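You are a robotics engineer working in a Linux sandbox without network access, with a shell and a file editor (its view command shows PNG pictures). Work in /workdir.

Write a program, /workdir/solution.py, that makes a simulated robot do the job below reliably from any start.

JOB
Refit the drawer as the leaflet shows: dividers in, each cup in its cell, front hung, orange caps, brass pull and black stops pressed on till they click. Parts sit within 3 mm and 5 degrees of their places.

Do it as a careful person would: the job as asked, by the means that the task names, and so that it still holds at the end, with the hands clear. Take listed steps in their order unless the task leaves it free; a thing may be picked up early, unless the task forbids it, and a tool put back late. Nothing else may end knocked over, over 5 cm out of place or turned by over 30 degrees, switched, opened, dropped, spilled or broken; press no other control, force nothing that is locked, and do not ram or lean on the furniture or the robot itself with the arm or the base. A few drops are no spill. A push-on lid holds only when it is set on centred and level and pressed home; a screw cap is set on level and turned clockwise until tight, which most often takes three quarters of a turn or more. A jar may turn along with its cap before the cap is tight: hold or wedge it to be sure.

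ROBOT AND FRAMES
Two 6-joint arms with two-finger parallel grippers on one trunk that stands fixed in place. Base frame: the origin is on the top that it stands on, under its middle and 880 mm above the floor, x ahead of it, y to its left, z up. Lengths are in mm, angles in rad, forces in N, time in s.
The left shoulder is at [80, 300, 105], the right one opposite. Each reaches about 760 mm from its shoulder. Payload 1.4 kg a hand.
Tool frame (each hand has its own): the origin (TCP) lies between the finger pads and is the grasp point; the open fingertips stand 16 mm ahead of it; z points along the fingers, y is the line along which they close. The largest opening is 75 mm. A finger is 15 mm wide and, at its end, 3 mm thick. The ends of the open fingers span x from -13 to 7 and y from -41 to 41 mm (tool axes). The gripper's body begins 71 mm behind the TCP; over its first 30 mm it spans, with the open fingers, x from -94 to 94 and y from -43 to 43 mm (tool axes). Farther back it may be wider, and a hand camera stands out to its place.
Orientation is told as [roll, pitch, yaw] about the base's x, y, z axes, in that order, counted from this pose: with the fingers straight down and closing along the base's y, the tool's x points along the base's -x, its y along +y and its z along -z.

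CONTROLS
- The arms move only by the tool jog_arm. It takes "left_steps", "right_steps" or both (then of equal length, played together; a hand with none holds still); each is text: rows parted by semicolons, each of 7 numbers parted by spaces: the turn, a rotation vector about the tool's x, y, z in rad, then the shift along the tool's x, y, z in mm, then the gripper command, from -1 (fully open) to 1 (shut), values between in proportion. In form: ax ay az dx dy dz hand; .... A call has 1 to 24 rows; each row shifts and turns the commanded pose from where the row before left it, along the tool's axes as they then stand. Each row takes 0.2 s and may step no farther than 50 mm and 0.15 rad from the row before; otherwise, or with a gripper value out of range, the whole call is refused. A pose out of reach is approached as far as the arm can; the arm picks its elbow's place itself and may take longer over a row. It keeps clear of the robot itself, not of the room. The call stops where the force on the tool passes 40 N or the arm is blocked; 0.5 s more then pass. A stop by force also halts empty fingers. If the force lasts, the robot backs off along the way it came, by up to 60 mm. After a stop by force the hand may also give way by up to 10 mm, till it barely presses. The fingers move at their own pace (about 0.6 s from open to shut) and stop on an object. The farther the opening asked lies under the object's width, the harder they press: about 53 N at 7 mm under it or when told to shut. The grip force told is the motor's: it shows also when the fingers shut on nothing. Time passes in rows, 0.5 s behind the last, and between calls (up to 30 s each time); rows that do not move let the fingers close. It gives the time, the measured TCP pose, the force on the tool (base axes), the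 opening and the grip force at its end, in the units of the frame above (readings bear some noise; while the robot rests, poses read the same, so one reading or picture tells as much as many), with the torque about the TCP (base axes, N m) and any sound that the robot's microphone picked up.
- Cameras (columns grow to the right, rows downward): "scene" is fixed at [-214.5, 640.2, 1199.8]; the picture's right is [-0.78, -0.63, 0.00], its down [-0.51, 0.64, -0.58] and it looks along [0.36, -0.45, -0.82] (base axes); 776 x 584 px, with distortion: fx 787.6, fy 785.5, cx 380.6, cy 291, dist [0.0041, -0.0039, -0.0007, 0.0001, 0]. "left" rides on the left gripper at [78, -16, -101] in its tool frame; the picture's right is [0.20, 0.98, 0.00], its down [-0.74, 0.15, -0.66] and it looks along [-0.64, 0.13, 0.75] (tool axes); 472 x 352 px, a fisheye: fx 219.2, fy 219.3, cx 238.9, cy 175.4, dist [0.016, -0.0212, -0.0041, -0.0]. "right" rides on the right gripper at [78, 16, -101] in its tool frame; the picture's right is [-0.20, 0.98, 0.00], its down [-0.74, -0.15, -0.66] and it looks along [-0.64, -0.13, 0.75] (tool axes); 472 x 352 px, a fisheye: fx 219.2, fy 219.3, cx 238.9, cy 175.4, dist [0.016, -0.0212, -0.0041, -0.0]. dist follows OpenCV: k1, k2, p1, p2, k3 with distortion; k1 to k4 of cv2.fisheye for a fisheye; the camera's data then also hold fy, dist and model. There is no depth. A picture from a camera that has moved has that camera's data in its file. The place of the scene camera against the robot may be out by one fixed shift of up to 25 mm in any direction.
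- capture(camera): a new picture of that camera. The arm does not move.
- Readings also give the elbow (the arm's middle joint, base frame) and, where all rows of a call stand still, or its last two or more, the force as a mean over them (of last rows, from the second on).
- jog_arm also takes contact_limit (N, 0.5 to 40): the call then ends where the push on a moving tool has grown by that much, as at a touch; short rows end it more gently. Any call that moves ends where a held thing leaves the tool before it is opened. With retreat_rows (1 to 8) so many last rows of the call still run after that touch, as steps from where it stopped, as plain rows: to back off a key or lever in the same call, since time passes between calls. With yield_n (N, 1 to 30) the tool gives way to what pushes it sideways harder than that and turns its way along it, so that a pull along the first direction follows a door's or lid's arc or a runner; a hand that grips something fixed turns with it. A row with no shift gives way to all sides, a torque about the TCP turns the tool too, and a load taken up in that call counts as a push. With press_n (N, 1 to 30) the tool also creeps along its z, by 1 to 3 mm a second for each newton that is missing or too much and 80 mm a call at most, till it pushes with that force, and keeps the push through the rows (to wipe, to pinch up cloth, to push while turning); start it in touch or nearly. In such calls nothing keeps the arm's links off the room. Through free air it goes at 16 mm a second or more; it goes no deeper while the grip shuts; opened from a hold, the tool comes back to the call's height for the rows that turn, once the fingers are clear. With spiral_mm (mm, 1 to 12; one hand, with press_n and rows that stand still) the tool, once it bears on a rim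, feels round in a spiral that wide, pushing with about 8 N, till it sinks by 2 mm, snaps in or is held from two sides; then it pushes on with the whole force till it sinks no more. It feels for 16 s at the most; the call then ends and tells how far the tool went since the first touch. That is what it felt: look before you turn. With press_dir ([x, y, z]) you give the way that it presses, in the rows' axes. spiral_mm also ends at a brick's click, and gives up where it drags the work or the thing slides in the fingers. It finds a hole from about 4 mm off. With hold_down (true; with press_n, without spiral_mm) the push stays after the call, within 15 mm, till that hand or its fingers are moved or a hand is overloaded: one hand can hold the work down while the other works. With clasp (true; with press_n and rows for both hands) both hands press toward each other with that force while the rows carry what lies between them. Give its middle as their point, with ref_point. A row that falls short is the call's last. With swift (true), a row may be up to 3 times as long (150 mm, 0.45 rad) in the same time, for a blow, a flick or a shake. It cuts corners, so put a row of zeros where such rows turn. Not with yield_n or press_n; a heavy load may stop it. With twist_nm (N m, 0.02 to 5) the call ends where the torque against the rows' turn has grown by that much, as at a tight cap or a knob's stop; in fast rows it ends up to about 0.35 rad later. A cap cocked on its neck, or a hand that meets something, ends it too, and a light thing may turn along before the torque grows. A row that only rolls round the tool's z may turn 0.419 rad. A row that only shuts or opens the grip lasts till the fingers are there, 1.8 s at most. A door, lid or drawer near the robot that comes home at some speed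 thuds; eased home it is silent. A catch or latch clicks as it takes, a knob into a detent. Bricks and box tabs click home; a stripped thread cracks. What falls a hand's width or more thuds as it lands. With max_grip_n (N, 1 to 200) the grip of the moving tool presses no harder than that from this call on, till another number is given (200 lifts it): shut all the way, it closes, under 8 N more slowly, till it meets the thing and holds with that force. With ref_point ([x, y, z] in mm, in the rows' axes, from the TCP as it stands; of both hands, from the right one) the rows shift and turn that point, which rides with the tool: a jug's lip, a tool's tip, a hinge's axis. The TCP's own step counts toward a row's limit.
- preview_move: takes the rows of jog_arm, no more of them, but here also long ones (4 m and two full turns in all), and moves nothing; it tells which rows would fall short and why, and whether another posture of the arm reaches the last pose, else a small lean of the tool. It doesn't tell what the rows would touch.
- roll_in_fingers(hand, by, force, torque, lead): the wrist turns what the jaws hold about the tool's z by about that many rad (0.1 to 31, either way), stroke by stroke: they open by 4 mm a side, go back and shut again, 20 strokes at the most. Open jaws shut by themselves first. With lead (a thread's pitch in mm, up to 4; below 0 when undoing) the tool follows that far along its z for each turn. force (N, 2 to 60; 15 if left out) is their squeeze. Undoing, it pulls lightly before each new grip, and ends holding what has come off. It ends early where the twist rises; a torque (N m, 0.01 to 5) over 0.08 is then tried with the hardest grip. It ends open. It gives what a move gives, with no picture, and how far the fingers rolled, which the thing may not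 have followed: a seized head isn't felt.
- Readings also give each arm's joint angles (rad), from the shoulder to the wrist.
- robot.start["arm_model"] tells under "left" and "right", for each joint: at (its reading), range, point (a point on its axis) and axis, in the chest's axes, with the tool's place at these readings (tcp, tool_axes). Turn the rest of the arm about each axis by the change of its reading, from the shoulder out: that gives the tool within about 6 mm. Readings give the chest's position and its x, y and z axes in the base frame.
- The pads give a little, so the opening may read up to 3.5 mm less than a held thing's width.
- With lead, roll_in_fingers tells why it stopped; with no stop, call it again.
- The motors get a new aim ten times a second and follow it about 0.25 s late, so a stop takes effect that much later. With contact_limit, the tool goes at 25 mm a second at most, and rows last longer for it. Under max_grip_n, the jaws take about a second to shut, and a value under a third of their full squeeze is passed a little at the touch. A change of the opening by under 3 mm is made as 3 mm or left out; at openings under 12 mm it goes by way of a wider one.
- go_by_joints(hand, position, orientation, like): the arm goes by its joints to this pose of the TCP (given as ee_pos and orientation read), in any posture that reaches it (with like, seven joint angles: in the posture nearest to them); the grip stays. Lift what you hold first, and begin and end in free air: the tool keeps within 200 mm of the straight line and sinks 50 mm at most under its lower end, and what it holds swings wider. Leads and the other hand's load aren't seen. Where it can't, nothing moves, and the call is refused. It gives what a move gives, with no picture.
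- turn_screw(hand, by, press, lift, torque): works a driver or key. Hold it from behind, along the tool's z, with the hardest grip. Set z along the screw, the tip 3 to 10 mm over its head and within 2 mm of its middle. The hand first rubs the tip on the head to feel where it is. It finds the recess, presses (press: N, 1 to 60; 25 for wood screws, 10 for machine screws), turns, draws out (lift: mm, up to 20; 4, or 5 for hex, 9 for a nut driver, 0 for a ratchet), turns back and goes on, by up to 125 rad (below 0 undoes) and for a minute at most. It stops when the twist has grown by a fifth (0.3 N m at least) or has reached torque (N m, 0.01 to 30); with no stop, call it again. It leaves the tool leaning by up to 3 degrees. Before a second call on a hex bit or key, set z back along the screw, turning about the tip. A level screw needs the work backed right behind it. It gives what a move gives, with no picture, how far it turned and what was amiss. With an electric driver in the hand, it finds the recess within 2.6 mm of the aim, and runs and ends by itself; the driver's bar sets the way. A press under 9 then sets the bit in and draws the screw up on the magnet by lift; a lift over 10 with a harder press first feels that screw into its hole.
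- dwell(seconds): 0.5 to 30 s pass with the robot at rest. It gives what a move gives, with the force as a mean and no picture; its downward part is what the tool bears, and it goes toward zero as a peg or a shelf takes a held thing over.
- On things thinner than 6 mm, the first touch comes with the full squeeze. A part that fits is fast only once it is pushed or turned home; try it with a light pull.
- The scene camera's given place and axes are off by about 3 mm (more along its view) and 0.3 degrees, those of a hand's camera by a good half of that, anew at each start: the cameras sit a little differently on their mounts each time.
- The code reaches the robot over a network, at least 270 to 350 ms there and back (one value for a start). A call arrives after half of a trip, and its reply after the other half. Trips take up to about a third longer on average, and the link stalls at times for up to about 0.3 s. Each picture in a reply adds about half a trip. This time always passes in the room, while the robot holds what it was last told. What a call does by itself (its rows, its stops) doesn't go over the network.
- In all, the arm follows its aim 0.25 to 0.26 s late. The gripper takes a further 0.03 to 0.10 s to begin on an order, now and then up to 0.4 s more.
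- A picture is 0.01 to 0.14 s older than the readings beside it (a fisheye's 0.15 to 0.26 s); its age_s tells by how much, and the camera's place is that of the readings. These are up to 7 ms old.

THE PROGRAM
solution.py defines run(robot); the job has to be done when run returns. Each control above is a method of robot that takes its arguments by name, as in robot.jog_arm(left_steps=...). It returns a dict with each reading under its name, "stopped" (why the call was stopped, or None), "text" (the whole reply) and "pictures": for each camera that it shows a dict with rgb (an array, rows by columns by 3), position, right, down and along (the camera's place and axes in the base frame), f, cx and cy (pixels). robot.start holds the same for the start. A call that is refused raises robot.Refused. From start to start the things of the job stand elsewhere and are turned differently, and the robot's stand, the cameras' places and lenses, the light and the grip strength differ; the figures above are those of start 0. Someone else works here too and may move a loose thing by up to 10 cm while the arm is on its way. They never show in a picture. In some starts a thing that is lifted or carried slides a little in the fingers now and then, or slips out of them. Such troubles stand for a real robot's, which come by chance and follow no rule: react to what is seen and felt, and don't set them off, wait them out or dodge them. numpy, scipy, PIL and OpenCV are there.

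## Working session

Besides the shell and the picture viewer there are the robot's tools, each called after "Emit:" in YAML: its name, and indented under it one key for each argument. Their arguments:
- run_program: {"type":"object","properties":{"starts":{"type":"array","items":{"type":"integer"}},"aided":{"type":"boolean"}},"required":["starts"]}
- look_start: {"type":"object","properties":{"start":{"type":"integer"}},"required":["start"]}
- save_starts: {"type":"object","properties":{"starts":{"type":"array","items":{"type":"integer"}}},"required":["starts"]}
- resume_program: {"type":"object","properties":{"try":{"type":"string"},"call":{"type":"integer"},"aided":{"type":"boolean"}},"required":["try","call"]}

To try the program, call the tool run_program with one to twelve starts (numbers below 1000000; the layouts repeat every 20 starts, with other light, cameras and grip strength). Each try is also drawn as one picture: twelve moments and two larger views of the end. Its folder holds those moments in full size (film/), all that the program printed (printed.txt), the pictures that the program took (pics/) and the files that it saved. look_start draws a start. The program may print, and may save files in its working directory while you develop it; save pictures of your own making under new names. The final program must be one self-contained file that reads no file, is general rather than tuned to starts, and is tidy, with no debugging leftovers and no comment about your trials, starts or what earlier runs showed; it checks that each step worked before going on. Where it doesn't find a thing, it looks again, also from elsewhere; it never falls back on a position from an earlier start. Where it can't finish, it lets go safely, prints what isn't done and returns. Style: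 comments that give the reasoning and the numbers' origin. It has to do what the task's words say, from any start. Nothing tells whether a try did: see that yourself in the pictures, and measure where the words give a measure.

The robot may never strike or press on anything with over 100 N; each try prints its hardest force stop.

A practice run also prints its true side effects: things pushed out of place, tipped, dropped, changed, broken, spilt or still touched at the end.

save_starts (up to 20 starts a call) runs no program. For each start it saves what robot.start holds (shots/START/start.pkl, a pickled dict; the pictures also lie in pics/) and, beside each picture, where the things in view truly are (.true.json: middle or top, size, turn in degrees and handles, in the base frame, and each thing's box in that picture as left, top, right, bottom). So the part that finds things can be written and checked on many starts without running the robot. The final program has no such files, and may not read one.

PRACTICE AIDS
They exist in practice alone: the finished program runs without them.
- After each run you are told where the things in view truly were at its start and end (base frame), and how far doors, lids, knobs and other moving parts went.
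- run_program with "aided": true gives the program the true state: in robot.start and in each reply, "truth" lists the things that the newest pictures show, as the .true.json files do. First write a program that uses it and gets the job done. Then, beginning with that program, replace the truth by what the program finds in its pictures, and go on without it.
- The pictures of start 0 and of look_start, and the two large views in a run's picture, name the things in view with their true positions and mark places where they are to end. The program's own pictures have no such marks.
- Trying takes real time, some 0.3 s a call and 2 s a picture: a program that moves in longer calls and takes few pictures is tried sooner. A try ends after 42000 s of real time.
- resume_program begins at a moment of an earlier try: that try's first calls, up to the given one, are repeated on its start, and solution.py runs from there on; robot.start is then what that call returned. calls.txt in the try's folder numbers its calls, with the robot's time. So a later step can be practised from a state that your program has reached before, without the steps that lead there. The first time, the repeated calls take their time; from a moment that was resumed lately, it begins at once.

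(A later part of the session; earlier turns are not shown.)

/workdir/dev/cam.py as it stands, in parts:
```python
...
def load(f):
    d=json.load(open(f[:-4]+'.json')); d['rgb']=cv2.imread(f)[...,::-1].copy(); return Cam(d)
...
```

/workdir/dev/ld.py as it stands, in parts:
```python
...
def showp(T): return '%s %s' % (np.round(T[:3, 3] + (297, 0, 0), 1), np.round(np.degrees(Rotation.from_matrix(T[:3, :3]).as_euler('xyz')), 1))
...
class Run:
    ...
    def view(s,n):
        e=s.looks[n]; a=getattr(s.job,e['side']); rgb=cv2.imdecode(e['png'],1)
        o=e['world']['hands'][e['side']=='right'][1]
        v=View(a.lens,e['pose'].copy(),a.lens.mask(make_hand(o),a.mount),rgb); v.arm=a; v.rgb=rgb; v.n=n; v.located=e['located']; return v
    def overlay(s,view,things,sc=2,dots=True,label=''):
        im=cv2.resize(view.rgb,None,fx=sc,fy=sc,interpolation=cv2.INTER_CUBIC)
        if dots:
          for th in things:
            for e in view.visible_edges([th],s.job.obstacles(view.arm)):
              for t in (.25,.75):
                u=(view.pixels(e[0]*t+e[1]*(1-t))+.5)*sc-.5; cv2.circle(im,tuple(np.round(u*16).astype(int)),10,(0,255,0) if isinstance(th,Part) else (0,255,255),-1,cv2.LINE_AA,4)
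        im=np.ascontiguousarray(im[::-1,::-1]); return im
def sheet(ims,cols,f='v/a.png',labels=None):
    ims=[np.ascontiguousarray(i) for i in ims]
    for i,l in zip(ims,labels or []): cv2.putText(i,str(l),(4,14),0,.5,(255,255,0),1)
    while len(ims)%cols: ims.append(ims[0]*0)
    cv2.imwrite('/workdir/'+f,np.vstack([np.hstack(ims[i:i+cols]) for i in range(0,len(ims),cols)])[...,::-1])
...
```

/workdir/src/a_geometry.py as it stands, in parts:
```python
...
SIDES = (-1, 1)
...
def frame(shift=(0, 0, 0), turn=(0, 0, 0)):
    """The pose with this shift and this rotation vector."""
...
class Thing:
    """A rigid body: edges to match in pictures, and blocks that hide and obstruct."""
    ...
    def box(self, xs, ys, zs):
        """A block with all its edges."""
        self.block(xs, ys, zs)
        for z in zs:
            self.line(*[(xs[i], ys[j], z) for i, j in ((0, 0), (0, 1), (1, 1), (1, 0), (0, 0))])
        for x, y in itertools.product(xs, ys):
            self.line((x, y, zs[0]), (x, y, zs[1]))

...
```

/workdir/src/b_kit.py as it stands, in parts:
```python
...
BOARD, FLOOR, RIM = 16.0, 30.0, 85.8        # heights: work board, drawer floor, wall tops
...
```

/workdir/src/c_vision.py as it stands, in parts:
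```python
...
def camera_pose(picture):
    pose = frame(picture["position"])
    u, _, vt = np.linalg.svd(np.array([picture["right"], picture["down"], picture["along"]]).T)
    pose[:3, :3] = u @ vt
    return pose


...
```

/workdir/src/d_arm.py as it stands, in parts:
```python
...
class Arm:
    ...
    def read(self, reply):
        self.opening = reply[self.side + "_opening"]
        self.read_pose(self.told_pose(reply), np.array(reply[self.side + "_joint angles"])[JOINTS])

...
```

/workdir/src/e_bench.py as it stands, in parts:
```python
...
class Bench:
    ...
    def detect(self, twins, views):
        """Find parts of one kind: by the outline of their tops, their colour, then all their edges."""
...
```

```bash
cd /workdir && cat src/f_skills.py src/g_job.py; cat dev/wrap.py; cat dev/ld.py; cat dev/det.py
```

```text
# ---------------------------------------------------------------- handling

TIPS = 16               # mm that the fingertips stand ahead of the tool's origin


def held_doubt(arm, scale=1.0):
    """A held part can slide and turn only in the plane of the pads."""
    return spread_of(np.array([2.0, 0.8, 2.0]) * scale, np.array([0.008, 0.03, 0.006]) * scale,
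                     arm.hand.pose[:3, :3])


def offset(part, pose):
    """How far the part's marks are from where pose would put them."""
    return carry(part.pose, part.marks) - carry(pose, part.marks)


class Fitter(Bench):

    def strain(self, arm, tools, height, opening, but):
        """A cost of working at these tool poses and as far above; endless where it can't be done."""
        low, high = arm.solve(tools), arm.solve(raised(tools, height))
        margin = np.minimum(arm.margin(low), arm.margin(high))
        usable = margin > LIMIT_MARGIN
        low, high, cost = low[usable], high[usable], np.full(len(tools), np.inf)
        if usable.any():
            clear = room(carry(tools[usable], arm.shape(opening).skin), self.obstacles(arm, but)).min(-1)
            tight = np.maximum(10 - np.minimum(arm.elbow_room(low), arm.elbow_room(high)), 0)
            cost[usable] = np.where(clear > 0.3, 0.02 / (margin[usable] - 0.05) + tight / 30
                                    + 1.5 / np.maximum(clear, 0.3), np.inf)
        return cost

    def choose_grip(self, arm, part, goal, height):
        """The grip that serves both to pick the part and to place it, and the goal's best turn."""
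        but, options = [part] + self.other(arm).bodies(), []
        goals = np.array([goal @ upright(0, 0, 0, turn) for turn in part.turns])
        for width in {width for _, width, _ in part.grips}:
            grips = np.array([grip for grip, w, _ in part.grips if w == width])
            tilts = np.array([tilt for _, w, tilt in part.grips if w == width])
            picks = self.strain(arm, part.pose @ grips, height - part.pose[2, 3], min(width + 20, 75), but)
            for grip, cost in zip(grips, picks + np.abs(tilts)):
                if np.isfinite(cost):
                    places = self.strain(arm, goals @ grip, height - goal[2, 3], width + 8, but)
                    options.append((cost + places.min(), grip, width, goals[places.argmin()]))
        for cost, grip, width, goal in sorted(options, key=lambda option: option[0])[:12]:
            tool = part.pose @ grip
            lifted = raised(tool, height - part.pose[2, 3])
            if np.isfinite(cost) and arm.can_follow(arm.solve(np.array([lifted, tool]))):
                return grip, width, goal
        raise Setback("no grip on the %s can be reached" % part.name)

    def pick(self, arm, part, grip, width, height):
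        """Grip the part and lift its underside to height."""
        above = part.size[2] - grip[2, 3] + TIPS + 6    # from here the tips clear its top by 6 mm
        arm.set_opening(min(width + 20, 75), max_grip_n=200)
        self.go(arm, arm.solve(raised(part.pose @ grip, above + 14)))
        arm.approach(raised(part.pose @ grip, above))
        part.known = False
        fit = self.measure(part, [self.look(arm)], resting_doubt(part, 1.5))
        if fit < 0.2:
            raise Setback("the %s is not where it was" % part.name)
        tool = part.pose @ grip
        arm.approach(raised(tool, above), above, speed=24)
        arm.relax()
        arm.set_opening(0, max_grip_n=part.squeeze)
        if not width - 4.5 < arm.opening < width + 2:
            raise Setback("the fingers missed the %s" % part.name)
        # The pads have centred and squared it; only an offset in their plane is left.
        away = gap(np.eye(4), inv(tool) @ arm.tool()) * (1, 0, 1, 0, 1, 0)
        arm.load, arm.in_hand = part, inv(grip @ frame(away[:3], away[3:]))
        tool, lift = arm.tool(), height - part.pose[2, 3]
        heights = np.linspace(0, lift, int(lift / 8) + 2)[1:]
        arm.follow(arm.reach([raised(tool, h) for h in heights]), np.where(heights < 18, 25, 70))

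    def watch(self, arm, helper):
        """Measure the held part with both cameras."""
        views = [self.look(arm), self.look(helper)]
        fit = self.measure(arm.load, views, held_doubt(arm))
        return fit

    def align(self, arm, pose):
        """Hold the part at pose, and learn from there how it lies in the hand."""
        for _ in range(3):
            arm.approach(pose @ inv(arm.in_hand))
            self.watch(arm, self.other(arm))
            if norm(offset(arm.load, pose), axis=1).max() < 2.5:
                return

    def feel(self, arm, pose, radius):
        """Press lightly and stir the held part round pose, first toward its lower side.

        Its friction on the rim keeps it some 4 mm behind the command.
        """
        part = arm.load
        downhill = np.arctan2(part.pose[1, 2], part.pose[0, 2])
        shares = np.linspace(0, 1, 25)
        radii = np.r_[radius * 0.8, radius * (0.5 + shares / 2), 0]
        turns = downhill + np.r_[0, shares * 4 * np.pi, 0]
        poses = frame(np.stack([radii * np.cos(turns), radii * np.sin(turns), 0 * radii], 1)) @ pose
        arm.follow(arm.reach(poses @ inv(arm.in_hand)), 16, push=2.0, free=False)

    def lower(self, arm, goal, gates):
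        """Lower the held part through its gates, the heights at which it may catch on a rim.

        Gives False where it is held up. Being 5 mm behind the command means about 2 N.
        """
        part = arm.load

        def height():
            return offset(part, goal)[:, 2].max()

        for gate, depth in zip(gates, np.minimum(gates, 5)):
            if gate == gates[0]:
                arm.approach(raised(goal, gate + 4) @ inv(arm.in_hand), 4 + depth, free=False)
            else:
                arm.slide(raised(goal, gate - depth) @ inv(arm.in_hand), SLOW, free=False)
            if height() > gate - depth / 2:
                self.feel(arm, raised(goal, gate - 2), 7)
                if height() > gate - depth / 2:
                    return False
        arm.slide(goal @ inv(arm.in_hand), SLOW, push=2.0, free=False)
        return height() < 2.5

    def release(self, arm, width, height):
        """Let go without pressing, and lift the fingertips to height."""
        arm.load = None
        arm.relax()
        arm.set_opening(min(width + 9, 75), max_grip_n=200)
        tool = arm.tool()
        heights = np.linspace(0, max(height + TIPS - tool[2, 3], 26), 9)[1:]
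        arm.follow(arm.reach([raised(tool, h) for h in heights]), np.where(heights < 25, 30, 70))

    def insert(self, arm, part, goal, gates, height):
        """Take a part to its goal. It travels at height."""
        helper = self.other(arm)
        grip, width, goal = self.choose_grip(arm, part, goal, height)
        self.go(helper, helper.home)
        self.pick(arm, part, grip, width, height)
        self.go(arm, arm.solve(raised(goal, height - goal[2, 3]) @ inv(arm.in_hand)))
        view = self.look(arm)
        self.measure(part, [view], held_doubt(arm))
        helper.set_opening(0)
        self.view_of(helper, part, held_doubt(arm), [view])
        for _ in range(4):
            self.align(arm, raised(goal, gates[0] + 6))
            if self.lower(arm, goal, gates):
                break
            arm.slide(raised(goal, gates[0] + 8) @ inv(arm.in_hand), 25, free=False)
        else:
            raise Setback("the %s does not go in" % part.name)
        self.release(arm, width, height)
        self.measure(part, [self.look(arm), self.look(helper)], spread_of([1.5] * 3, [0.01] * 3))
        part.known = True


# ---------------------------------------------------------------- the job

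class Job(Fitter):

    def __init__(self, robot):
        parts = [make_front()]
        parts += [make_divider("long divider", 306, SHORT_GROOVES, 36) for _ in LONG_GROOVES]
        parts += [make_divider("short divider", 206, LONG_GROOVES, 0) for _ in SHORT_GROOVES]
        parts += [make_cup(colour) for colour in ("red", "blue", "yellow", "white")] + [make_pull()]
        parts += [make_plug("orange cap", "orange", 16, 16, 2) for _ in FRONT_STUDS]
        parts += [make_plug("black stop", "black", 18, 14, 0.6) for _ in BACK_STUDS]
        super().__init__(robot, parts)

    def survey(self):
        views = []
        for arm in self.arms:
            arm.sync()
            arm.set_opening(0)
            arm.slide(raised(arm.tool(), 20), 60)
            arm.follow([arm.solve(hand_pose((0, 190 * arm.sign, 165), -1.4 * arm.sign, 0.1))], FAST)
            views.append(self.look(arm))
            self.go(arm, arm.solve(hand_pose((-20, 70 * arm.sign, 150), -0.3 * arm.sign, 0.15)))
            views.append(self.look(arm))
            arm.home = arm.solve(hand_pose((0, 300 * arm.sign, 160), 0, 0.1))
            spots = np.mgrid[-140:260:25, 190:430:25, 50:51].reshape(3, -1).T * (1., arm.sign, 1)
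            for _ in range(4):
                views.append(self.scout(arm, spots, views))
            self.go(arm, arm.home)

    def steps(self):
        yield self.survey


def run(robot):
    job = Job(robot)
    for step in job.steps():
        step()


# ======================================================== development only
import pickle, time, traceback, functools, base64, zlib
np.set_printoptions(precision=2, suppress=True, linewidth=200)
LOG = []; DEV = dict(n=0, clock=0.0, job=None, depth=0)
OUT = open('out.txt', 'w')
def say(*a): print('[%d %.0fs]' % (DEV['n'], DEV['clock']) + ' ' * DEV['depth'], *a, file=OUT, flush=True)
class Spy:
    def __init__(s, robot): s.r = robot; s.start = robot.start; s.Refused = robot.Refused
    def __getattr__(s, name):
        f = getattr(s.r, name)
        def g(**kw):
            DEV['n'] += 1
            try: r = f(**kw)
            except s.r.Refused as e: say('REFUSED', name, e); raise
            DEV['clock'] = r.get('clock', DEV['clock'])
            extra = [l for l in r['text'].split('\n') if not l.startswith(('clock', 'left_', 'right_', 'chest', 'left joints', 'right joints', 'truth', 'every row'))]
            if name != 'capture' and (extra or r.get('stopped')): say('  <%s>' % name, r.get('stopped'), ' | '.join(extra)[:400])
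            if name == 'capture':
                DEV['pic'] = r['pictures'][kw['camera']]; DEV['truth'] = r.get('truth')
            LOG.append(dict(k=name, n=DEV['n'], kw={k: v for k, v in kw.items() if 'steps' not in k}, side=[k for k in kw if 'steps' in k], r={k: v for k, v in r.items() if k not in ('pictures', 'text')}))
            return r
        return g
def snapshot(job):
    return dict(parts=[(p.pose.copy(), p.known, p.found, p.placed) for p in job.parts], hands=[(a.hand.pose.copy(), a.hand_opening) for a in (job.left, job.right)], nfixed=len(job.fixed))
def hook(cls, name, after=None, before=None):
    if not hasattr(cls, name): return
    f = getattr(cls, name)
    @functools.wraps(f)
    def g(self, *a, **k):
        pre = before(self, *a, **k) if before else None
        DEV['depth'] += 1
        try: out = f(self, *a, **k)
        finally: DEV['depth'] -= 1
        if after: after(self, out, pre, *a, **k)
        return out
    setattr(cls, name, g)
MM = np.array([1, 1, 1, 1e3, 1e3, 1e3])
def showp(T): return '%s %s' % (np.round(T[:3, 3] + (297, 0, 0), 1), np.round(np.degrees(Rotation.from_matrix(T[:3, :3]).as_euler('xyz')), 1))
def a_locate(s, out, pre, *a): DEV.setdefault('fits', []).append(round(float(out[0]), 2)); DEV['info'] = out[2]
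def a_look(s, view, pre, arm):
    say('look', arm.side[0], DEV['fits'][:3], len(DEV['fits']), 'innov', gap(pre, view.pose) * MM); DEV['fits'] = []
    view.n = DEV['n']
    LOG.append(dict(k='look', n=DEV['n'], side=arm.side, pose=view.pose.copy(), info=DEV['info'], located=view.located, angles=arm.angles, motors=arm.motors, command=arm.command, state=arm.state.copy(), load=arm.load and arm.load.name, world=snapshot(s),
                    pic={k: v for k, v in DEV['pic'].items() if k != 'rgb'}, png=cv2.imencode('.jpg', DEV['pic']['rgb'], [1, 97, cv2.IMWRITE_JPEG_SAMPLING_FACTOR, cv2.IMWRITE_JPEG_SAMPLING_FACTOR_444])[1]))
def a_measure(s, fit, pre, part, views, spread):
    say('measure', part.name, len(views), 'fit %.2f' % fit, 'moved', gap(pre, part.pose) * MM, 'at', showp(part.pose))
    LOG.append(dict(k='measure', n=DEV['n'], part=s.parts.index(part), before=pre, after=part.pose.copy(), spread=spread, views=[v.n for v in views], fit=fit, world=snapshot(s)))
def a_follow(s, out, pre, path, speed, settle=3, push=0, free=True):
    LOG.append(dict(k='follow', n=DEV['n'], side=s.side, q0=pre[0], c0=pre[1], aim=np.array(path[-1]), q1=s.angles, m1=s.motors, c1=s.command, speed=speed, settle=settle, free=free, load=s.load and s.load.name))
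    if VERBOSE or not free: say('follow', s.side[0], 'push %g' % np.max(push), 'err', np.round((s.angles - path[-1]) * 1e3).astype(int), 'xyz', np.round(gap(s.tool(path[-1]), s.tool()) * MM, 1), 'z %.1f' % (s.load or s.hand).pose[2, 3])
hook(Bench, 'locate', a_locate); hook(Bench, 'look', a_look, lambda s, arm: arm.camera())
hook(Bench, 'measure', a_measure, lambda s, part, *a: part.pose.copy())
hook(Arm, 'follow', a_follow, lambda s, *a, **k: (s.angles, s.command))
hook(Arm, 'set_opening', lambda s, o, p, w, **k: say('opening', s.side[0], w, '->', s.opening))
hook(Bench, 'route', lambda s, o, p, arm, goal: say('route', arm.side[0], 'to', showp(arm.tool(goal) @ DOWN), 'ok' if o is not None else 'NONE'))
hook(Fitter, 'choose_grip', lambda s, o, p, arm, part, *a: say('grip', part.name, 'pick', showp(part.pose @ o[0] @ DOWN), 'w', o[1], 'place', showp(o[2] @ o[0] @ DOWN)))
hook(Fitter, 'lower', lambda s, o, p, arm, goal, *a, **k: say('SINK', o, 'offset', offset(arm.load, goal).mean(0), offset(arm.load, goal)[:, 2]))
for _n in ('insert', 'pick', 'align', 'release', 'feel', 'press', 'find', 'set_down'): hook(Fitter, _n, None, (lambda n: lambda s, *a, **k: say(n.upper(), *[x.name for x in a if isinstance(x, Part)]))(_n))
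ARM_KEYS = ('state', 'spread', 'motors', 'play', 'leads', 'lead_spread', 'tie', 'ties', 'command', 'synced', 'asked_opening', 'seen_at', 'home', 'mount', 'rest', 'points', 'axes', 'screws', 'rest_tool', 'limits')
def save_state(job): return dict(arms=[{k: getattr(a, k) for k in ARM_KEYS} for a in (job.left, job.right)], parts=[(p.pose, p.known, p.found, p.placed, p.holders.pose if p.holders in job.fixed else None) for p in job.parts], plan=getattr(job, 'plan', None), n=DEV['n'])
def load_state(job, st):
    for a, d in zip((job.left, job.right), st['arms']):
        a.__dict__.update(d); a.hand_opening = None; a.read(job.left.robot.start)
    for p, d in zip(job.parts, st['parts']):
        p.pose, p.known, p.found, p.placed, h = d
        if h is not None: p.holders.pose = h; job.fixed.append(p.holders)
    job.plan = st['plan']
    DEV['n'] = st['n']
def run(robot):
    t0 = time.time(); states = {}
    try:
        job = DEV['job'] = Job(Spy(robot)); LOG.append(dict(k='start', n=0, r=robot.start))
        if RESUME: load_state(job, pickle.loads(zlib.decompress(base64.b64decode(RESUME))))
        for i, step in enumerate(job.steps()):
            if i not in STEPS: continue
            states[i] = pickle.dumps(save_state(job)); say('=== STEP', i, 'real %.0f' % (time.time() - t0)); step()
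            states[i + 1] = pickle.dumps(save_state(job))
    except Exception:
        say(traceback.format_exc()); print('step', i, traceback.format_exc().strip().split('\n')[-1][:200])
    say('END real %.0f' % (time.time() - t0))
    pickle.dump(dict(log=LOG, states=states), open('log.pkl', 'wb'))
# load sources + a run's log for offline work
import sys,pickle,time,glob
exec(''.join(open(f).read() for f in sorted(glob.glob('/workdir/src/*.py'))))
np.set_printoptions(precision=2,suppress=True,linewidth=190)
class Fake:
    class Refused(Exception): pass
    def preview_move(s,**k): return dict(text='')
def showp(T): return '%s %s' % (np.round(T[:3, 3] + (297, 0, 0), 1), np.round(np.degrees(Rotation.from_matrix(T[:3, :3]).as_euler('xyz')), 1))
MM=np.array([1,1,1,1e3,1e3,1e3])
class Run:
    def __init__(s,name):
        s.dir=glob.glob('/workdir/runs/%s*'%name)[0]; d=pickle.load(open(s.dir+'/log.pkl','rb')); s.log=d['log']; s.states=d['states']
        s.robot=Fake(); s.robot.start=s.log[0]['r']; s.job=Job(s.robot); s.looks={e['n']:e for e in s.log if e['k']=='look'}
        if s.states:
            for a,d in zip((s.job.left,s.job.right),pickle.loads(s.states[min(s.states)])['arms']): a.__dict__.update(d)
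    def world(s,w):
        for p,d in zip(s.job.parts,w['parts']):
            if len(d)==4: p.pose,p.known,p.found,p.placed=d[0].copy(),*d[1:]
        for a,(pose,o) in zip((s.job.left,s.job.right),w['hands']):
            a.opening=o; a.load=None; a.update_bodies(); a.hand.pose=pose.copy()
    def at(s,n):
        for e in s.looks.values():
            if e['n']<=n:
                a=getattr(s.job,e['side']); a.state=e['state']; a.angles=e['angles']; a.motors=e['motors']; a.command=e['command']; last=e
        s.world(last['world'])
    def view(s,n):
        e=s.looks[n]; a=getattr(s.job,e['side']); rgb=cv2.imdecode(e['png'],1)
        o=e['world']['hands'][e['side']=='right'][1]
        v=View(a.lens,e['pose'].copy(),a.lens.mask(make_hand(o),a.mount),rgb); v.arm=a; v.rgb=rgb; v.n=n; v.located=e['located']; return v
    def overlay(s,view,things,sc=2,dots=True,label=''):
        im=cv2.resize(view.rgb,None,fx=sc,fy=sc,interpolation=cv2.INTER_CUBIC)
        if dots:
          for th in things:
            for e in view.visible_edges([th],s.job.obstacles(view.arm)):
              for t in (.25,.75):
                u=(view.pixels(e[0]*t+e[1]*(1-t))+.5)*sc-.5; cv2.circle(im,tuple(np.round(u*16).astype(int)),10,(0,255,0) if isinstance(th,Part) else (0,255,255),-1,cv2.LINE_AA,4)
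        im=np.ascontiguousarray(im[::-1,::-1]); return im
def sheet(ims,cols,f='v/a.png',labels=None):
    ims=[np.ascontiguousarray(i) for i in ims]
    for i,l in zip(ims,labels or []): cv2.putText(i,str(l),(4,14),0,.5,(255,255,0),1)
    while len(ims)%cols: ims.append(ims[0]*0)
    cv2.imwrite('/workdir/'+f,np.vstack([np.hstack(ims[i:i+cols]) for i in range(0,len(ims),cols)])[...,::-1])
def crop(r,n,P,half=45,size=400,things=(),gain=1.3):
    """virtual pinhole view toward P (base frame), up = z"""
    v=r.view(n); P=np.array(P,float)-(297,0,0); eye=v.pose[:3,3]; w=(P-eye)/norm(P-eye); up=np.array([0,0,1.]) if abs(w[2])<.95 else np.array([1.,0,0])
    rt=np.cross(w,up); rt/=norm(rt); dn=np.cross(w,rt); g=(np.arange(size)-size/2+.5)/size*2*half
    pts=P+g[None,:,None]*rt+g[:,None,None]*dn; px=v.pixels(pts).astype(np.float32)
    im=cv2.remap(v.rgb,px,None,cv2.INTER_CUBIC); im=(255*np.clip(im/255.*gain,0,1)**.8).astype(np.uint8)
    def to(Q):
        d=Q-eye; d=d/(d@w)[...,None]*norm(P-eye); return (np.stack([d@rt,d@dn],-1)/half/2*size+size/2-.5)
    for th in things:
        for e in v.visible_edges([th],th.solids()):
            for t in (.15,.5,.85): cv2.circle(im,tuple(np.round(to(e[0]*t+e[1]*(1-t))*16).astype(int)),12,(0,255,255),-1,cv2.LINE_AA,4)
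    return im
def view_list(r):
    import re
    return [(int(m[1]),np.array(m[2].split(),float)+(0 if 1 else 0),m[3]) for m in re.finditer(r'\[(\d+) \d+s\] VIEW \[(.*?)\] (.*)',open(r.dir+'/printed.txt').read())]
def truth(dirname, which='start'):
    import json,re
    n=int(dirname.split('start')[-1])%20; out={}
    for f in glob.glob('/workdir/shots/%d/pics/*scene.true.json'%n):
        d=json.load(open(f))
        for t in (d if isinstance(d,list) else d.get('things',d)): out[t['name'],tuple(t['centre'])]=t
    T=[]
    for (name,c),t in out.items():
        nm={'sage drawer front panel':'front','brass edge pull':'brass pull','locking cap':'orange cap','rubber stop':'black stop'}.get(name,name.replace(' insert',''))
        if not any(w in nm for w in ('front','pull','cap','stop','divider',' cup')): continue
        yaw=np.radians(t['yaw']+(0 if 'divider' in nm else 90)); c=np.array(c)
        if nm=='front': c=c+(0,-17.5,0)
        T.append((nm,upright(c[0]-297,c[1],t['foot_top_z'][0],yaw)))
    return T
exec(open('/workdir/dev/ld.py').read())
run=sys.argv[1]
for st in map(int,sys.argv[2:]):
    DBG=[]; r=Run('%s_start%d'%(run,st)); job=r.job; views=[r.view(n) for n in list(r.looks)[:12]]; T=truth(r.dir); t=time.time()
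    for a in job.arms: a.hand.pose=frame((0,0,5000)); a.forearm.pose=frame((0,0,5000))
    names=list(dict.fromkeys(p.name for p in job.parts)); line=''
    for nm in names:
        tw=[p for p in job.parts if p.name==nm]; job.detect(tw,views); ts=[P for n,P in T if n==nm]
        def err(P,part=tw[0]):
            es=[gap(Q@upright(0,0,0,tn),P)*[1,1,1,57,57,57] for Q in ts for tn in part.turns]; e=min(es,key=lambda e:norm(e[:3])+abs(e[5])/3); return e[[0,1,2,5]]
        es=[err(p.pose) if p.found else None for p in tw]
        good=[d for d in DBG if d[0]==nm and norm(err(d[4]))<6]; bad=[d for d in DBG if d[0]==nm and norm(err(d[4]))>15]
        worst=max(norm(e[:3]) if e is not None else 999 for e in es)
        line+=' | %s %.1f g%.2f b%.2f'%(nm.split()[0][:4],worst,min([d[2] for d in good],default=0),max([d[2] for d in bad],default=0))
        if worst>5: print('   ',nm,es)
    print(st,'%.0fs'%(time.time()-t),line,flush=True)
```

View /workdir/start0/pics/000_scene.png

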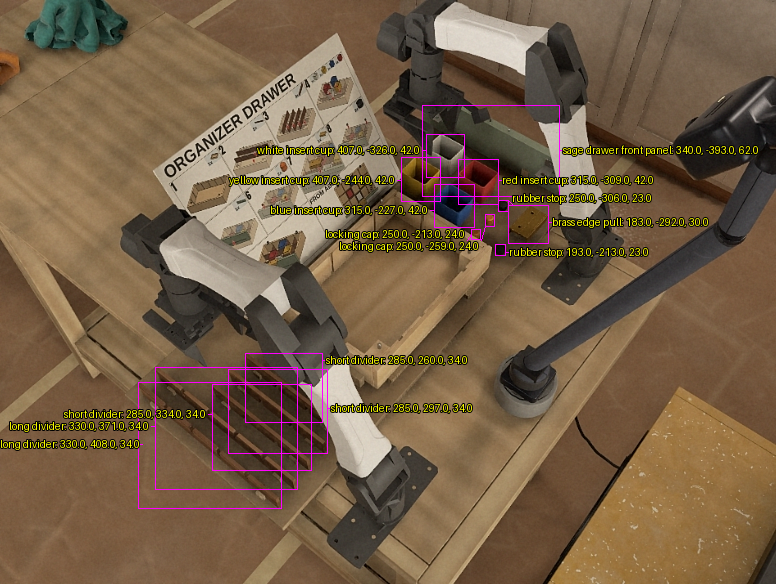

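```bash
cd /workdir && cat > /tmp/t.py <<'E'
exec(open('/workdir/dev/ld.py').read())
r=Run('016_start21'); ns=list(r.looks)[:12]
sheet([r.overlay(r.view(n),[],sc=1,dots=False) for n in ns],4,labels=ns)
E
python3 /tmp/t.py; cat runs/016_start21/out.txt | head -60
```

```text
cat: runs/016_start21/out.txt: No such file or directory
```

View /workdir/v/a.png

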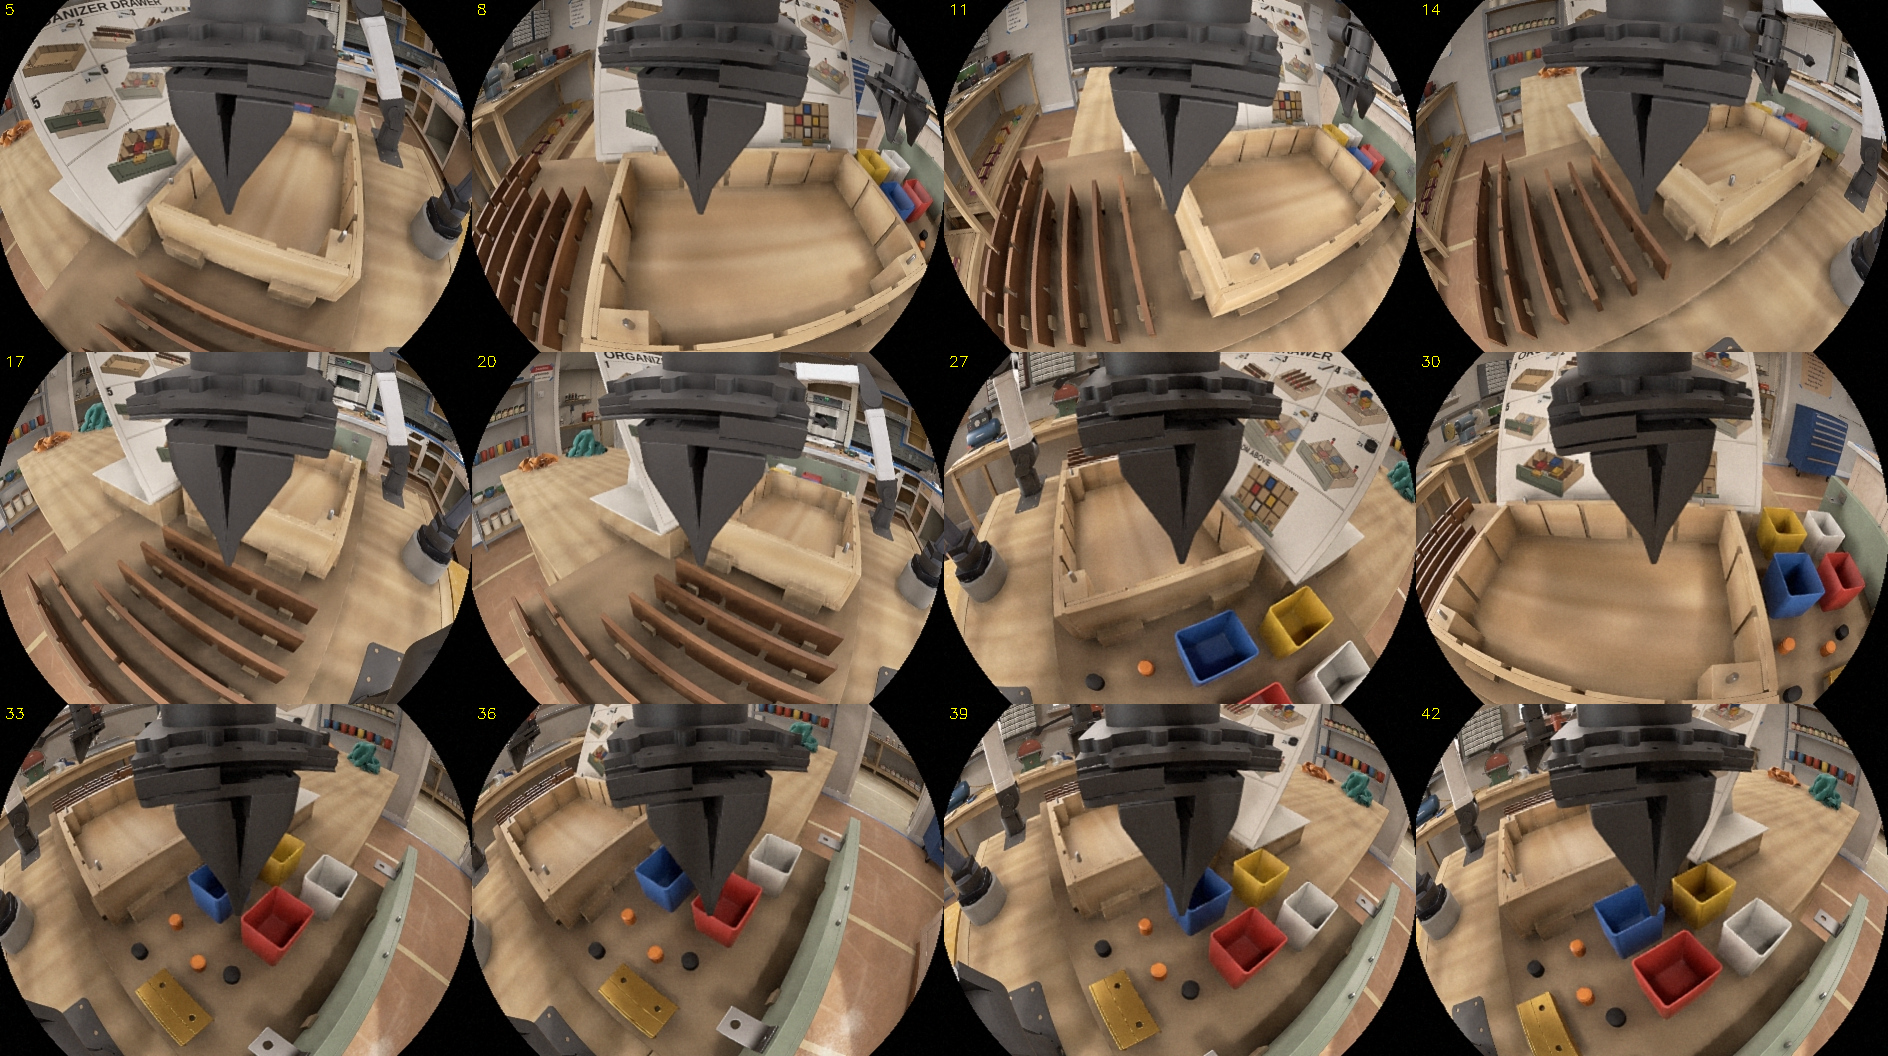

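```bash
cd /workdir && cat > /tmp/t.py <<'E'
exec(open('/workdir/dev/ld.py').read())
for st in map(int,sys.argv[1:]):
    DBG=[]; r=Run('016_start%d'%st); job=r.job; views=[r.view(n) for n in list(r.looks)[:12]]
    for a in job.arms: a.hand.pose=frame((0,0,5000)); a.forearm.pose=frame((0,0,5000))
    for nm in ('front','long divider'):
        DBG.clear(); t=time.time()
        job.detect([p for p in job.parts if p.name==nm],views); print(st,nm,time.time()-t)
        for d in sorted(DBG,key=lambda d:-d[2]-d[1]/4)[:7]: print('   sc %.2f fit %.2f str %.1f'%d[1:4],showp(d[4]))
E
(python3 /tmp/t.py 21 22 > /tmp/o1 &  python3 /tmp/t.py 23 24 > /tmp/o2; wait); cat /tmp/o1 /tmp/o2
```

```text
21 front 11.157556056976318
   sc 0.39 fit 0.37 str 0.5 [ 341.5 -412.9   16.3] [-0.9 -0.4 89.9]
   sc 0.38 fit 0.36 str 0.5 [ 341.7 -413.1   15.8] [-0.9 -0.3 89.9]
   sc 0.38 fit 0.36 str 0.5 [ 341.6 -413.1   16. ] [-0.9 -0.3 89.9]
   sc 0.38 fit 0.28 str 0.5 [ 365.6 -415.1   15.2] [ -0.4   0.  -90.1]
   sc 0.38 fit 0.28 str 0.5 [ 357.8 -415.1   15.2] [ -0.5   0.  -90.1]
   sc 0.39 fit 0.27 str 0.5 [ 330.4 -414.7   15.8] [ -0.1   0.1 -89.8]
   sc 0.27 fit 0.23 str 1.3 [ 384.  -397.1   15.9] [ -0.   -0.3 -89.9]
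21 long divider 11.155638456344604
   sc 0.48 fit 0.53 str 1.8 [328.2 371.4  19.2] [ -0.3   0.1 179.8]
   sc 0.40 fit 0.53 str 1.1 [268.6 371.8  18.5] [ 0.2 -0.5 -0.5]
   sc 0.33 fit 0.51 str 1.5 [201.  297.2  18. ] [-0.6  0.   0.1]
   sc 0.36 fit 0.50 str 0.8 [232.5 297.3  18. ] [-0.6  0.1  0.1]
   sc 0.35 fit 0.50 str 0.6 [232.2 297.3  18. ] [-0.6  0.1  0.1]
   sc 0.36 fit 0.49 str 0.8 [231.9 297.3  18. ] [-0.6  0.1  0.1]
   sc 0.37 fit 0.46 str 0.7 [386.9 371.1  19.2] [0.2 0.4 0.1]
22 front 10.411553859710693
   sc 0.55 fit 0.46 str 0.2 [ 338.9 -408.7   14.9] [ 0.4 -0.6 90. ]
   sc 0.54 fit 0.46 str 0.3 [ 338.9 -408.7   15.1] [ 0.5 -0.6 90. ]
   sc 0.55 fit 0.42 str 0.2 [ 341.8 -409.4   13.6] [ -0.5  -0.  -89.9]
   sc 0.54 fit 0.42 str 0.3 [ 341.8 -409.4   13.5] [ -0.5  -0.  -90. ]
   sc 0.28 fit 0.26 str 3.4 [276.9 384.5  16.6] [ 0.  -0.  90.5]
   sc 0.27 fit 0.25 str 3.4 [ 362.3 -428.1   14.6] [ -0.3  -0.4 -90. ]
   sc 0.27 fit 0.25 str 3.4 [ 340.4 -427.9   14.7] [ -0.4  -0.3 -90. ]
22 long divider 12.320691108703613
   sc 0.41 fit 0.37 str 0.6 [335.1 223.1  15.1] [-0.3  0.  -0. ]
   sc 0.41 fit 0.37 str 0.7 [335.1 223.1  15.1] [-0.3  0.  -0. ]
   sc 0.45 fit 0.35 str 1.1 [330.5 365.3  16.5] [-0.8 -0.4  0.2]
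   sc 0.33 fit 0.35 str 1.9 [234.  334.6  16.3] [-0.4 -0.3  0.4]
   sc 0.38 fit 0.34 str 0.8 [275.3 223.1  15.2] [-0.3  0.1 -0. ]
   sc 0.31 fit 0.35 str 1.8 [236.4 334.7  16.4] [-0.4 -0.1  0.4]
   sc 0.31 fit 0.35 str 1.9 [213.8 334.4  16.3] [-0.4 -0.2  0.6]
23 front 10.58191990852356
   sc 0.36 fit 0.45 str 0.3 [ 333.3 -409.5   18. ] [ -0.   -0.8 -90.2]
   sc 0.35 fit 0.45 str 0.5 [ 333.2 -409.4   18.1] [ -0.   -0.8 -90.2]
   sc 0.36 fit 0.45 str 0.3 [ 338.4 -409.6   17.2] [ 0.5  0.4 89.9]
   sc 0.35 fit 0.45 str 0.5 [ 338.4 -409.6   17.3] [ 0.4  0.5 89.9]
   sc 0.34 fit 0.43 str 0.3 [ 382.6 -409.7   18. ] [ -0.7  -0.8 -90.3]
   sc 0.34 fit 0.34 str 0.3 [ 386.3 -409.7   18. ] [ 0.6  0.7 89.7]
   sc 0.26 fit 0.27 str 3.2 [245.  384.6  16.5] [ 0.1  0.5 90.2]
23 long divider 11.168883323669434
   sc 0.59 fit 0.57 str 1.9 [328.7 372.5  15.5] [0.1 0.3 0.3]
   sc 0.45 fit 0.54 str 1.7 [328.6 409.6  16. ] [0.5 0.1 0.2]
   sc 0.51 fit 0.51 str 1.7 [388.6 372.7  15.4] [-0.   0.1  0.3]
   sc 0.45 fit 0.52 str 2.1 [268.6 372.2  15.6] [0.1 0.3 0.3]
   sc 0.34 fit 0.50 str 3.0 [ 365.3 -403.6   16.8] [-0.9  0.  -0.2]
   sc 0.38 fit 0.49 str 1.3 [388.5 409.8  16. ] [0.5 0.1 0.3]
   sc 0.39 fit 0.44 str 1.8 [448.5 373.2  16.1] [ 0.1 -0.1  0.3]
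24 front 10.087913274765015
   sc 0.40 fit 0.43 str 0.1 [ 338.9 -411.2   19. ] [ 0.3  0.4 90. ]
   sc 0.40 fit 0.39 str 0.1 [ 339.8 -411.2   19. ] [ -0.2  -0.4 -90. ]
   sc 0.38 fit 0.35 str 0.3 [ 358.  -411.2   19. ] [ -0.2  -0.4 -90. ]
   sc 0.38 fit 0.31 str 0.3 [ 339.  -408.7   15.5] [-1.2 -0.5 89.3]
   sc 0.26 fit 0.23 str 3.4 [371.4 341.1  16.3] [ -0.1   1.5 -90.2]
   sc 0.26 fit 0.23 str 3.4 [370.1 341.1  16.4] [ 0.  -1.6 89.8]
   sc 0.26 fit 0.23 str 3.3 [370.6 320.   17.1] [ -0.8  -0.3 -90.2]
24 long divider 12.855124950408936
   sc 0.47 fit 0.43 str 1.5 [330.6 372.2  15.3] [ 0.  -0.1  0.2]
   sc 0.39 fit 0.37 str 1.6 [270.4 372.   15.3] [0.  0.  0.1]
   sc 0.38 fit 0.37 str 1.1 [391.  372.3  15.5] [-0.  -0.3  0.2]
   sc 0.35 fit 0.38 str 1.5 [234.4 335.   16.3] [ 0.2  0.3 -0.1]
   sc 0.35 fit 0.38 str 1.7 [208.5 334.8  16.3] [0.2 0.2 0. ]
   sc 0.33 fit 0.38 str 1.6 [234.6 335.   16.3] [ 0.2  0.3 -0.1]
   sc 0.34 fit 0.36 str 1.2 [268.9 334.9  16.2] [ 0.1  0.3 -0. ]
```

```bash
cd /workdir && cat > /tmp/t.py <<'E'
import cv2,glob,numpy as np,json
ims=[]
for n in range(0,12):
    f=glob.glob('shots/%d/pics/*scene.png'%n)[0]; im=cv2.imread(f); d=json.load(open(f.replace('.png','.json'))); print(n,im.shape,np.round(d['position']),d['f'])
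    ims.append(cv2.resize(im,(480,360),interpolation=cv2.INTER_AREA))
cv2.imwrite('v/a.png',np.vstack([np.hstack(ims[i:i+4]) for i in range(0,12,4)]))
E
python3 /tmp/t.py
```

```text
0 (584, 776, 3) [-214.  640. 1200.] 787.6
1 (584, 776, 3) [-124. -778. 1145.] 787.6
2 (584, 776, 3) [-129.  802. 1115.] 787.6
3 (584, 776, 3) [ -65. -836.  443.] 757.8
4 (584, 776, 3) [-956. 1674.  861.] 787.6
5 (584, 776, 3) [-459.  928. 1399.] 787.6
6 (584, 776, 3) [-508.  949. 1347.] 787.6
7 (584, 776, 3) [ -672. -1065.  1108.] 787.6
8 (584, 776, 3) [-1018. -1376.  1309.] 787.6
9 (584, 776, 3) [-308.  773. 1050.] 787.6
10 (584, 776, 3) [-167.  788. 1110.] 787.6
11 (584, 776, 3) [-10. 593. 860.] 593.5
```

View /workdir/v/a.png

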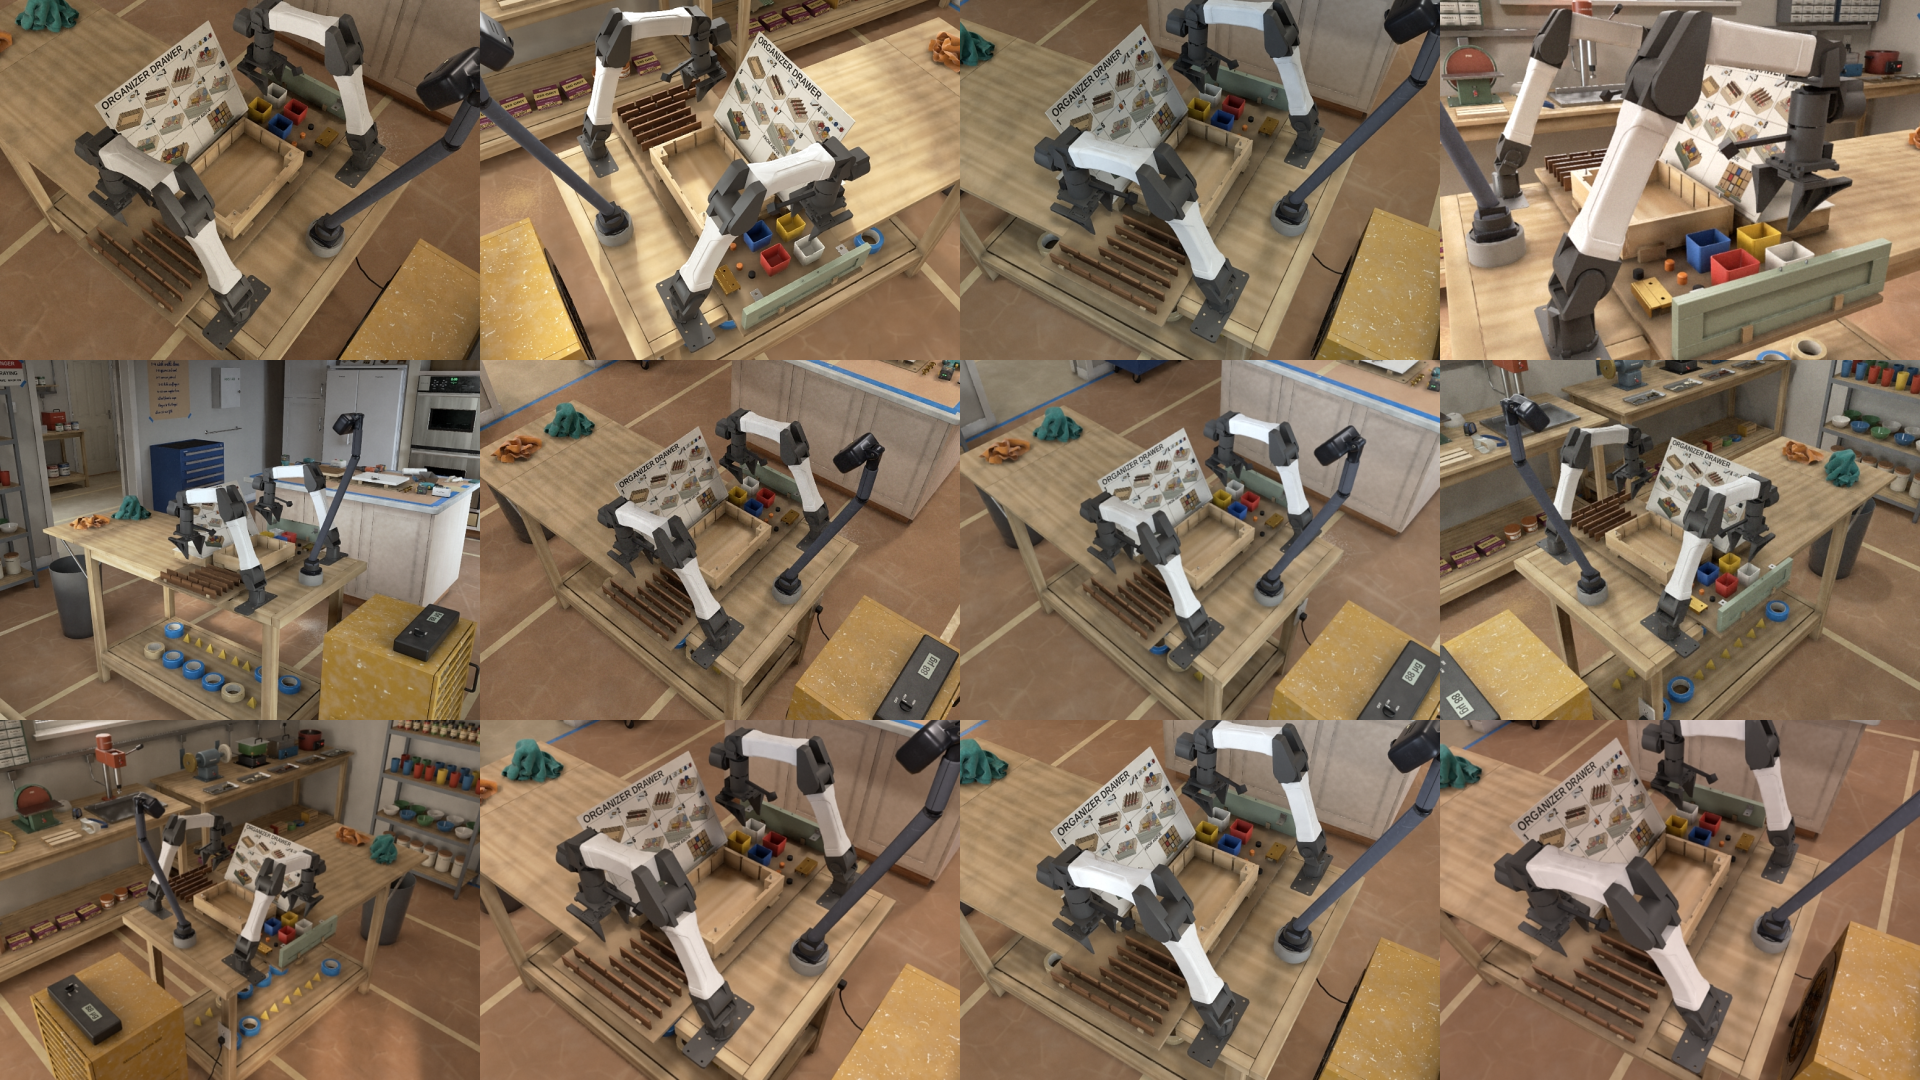

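```bash
cd /workdir && cat > /tmp/t.py <<'E'
exec(open('/workdir/dev/ld.py').read())
r=Run('016_start23'); ns=list(r.looks)[:12]; job=r.job
for a in job.arms: a.hand.pose=frame((0,0,5000)); a.forearm.pose=frame((0,0,5000))
t=Thing('x'); t.box((123, 200), (-200, 200), (BOARD, 61))
for s in SIDES:
    t.box((-87, -37), (162 * s, 177 * s), (BOARD, 38)); t.box((43, 93), (162 * s, 177 * s), (BOARD, 38)); t.box((-122, -112), (85 * s, 135 * s), (BOARD, 25))
l=Thing('l'); l.box((0,1),(-210,210),(0,320)); l.pose=job.fixed[2].pose
sheet([r.overlay(r.view(n),[t,l,job.fixed[1]],sc=2) for n in [ns[0],ns[4],ns[6],ns[10]]],2)
E
python3 /tmp/t.py
```

```text
(no output)
```

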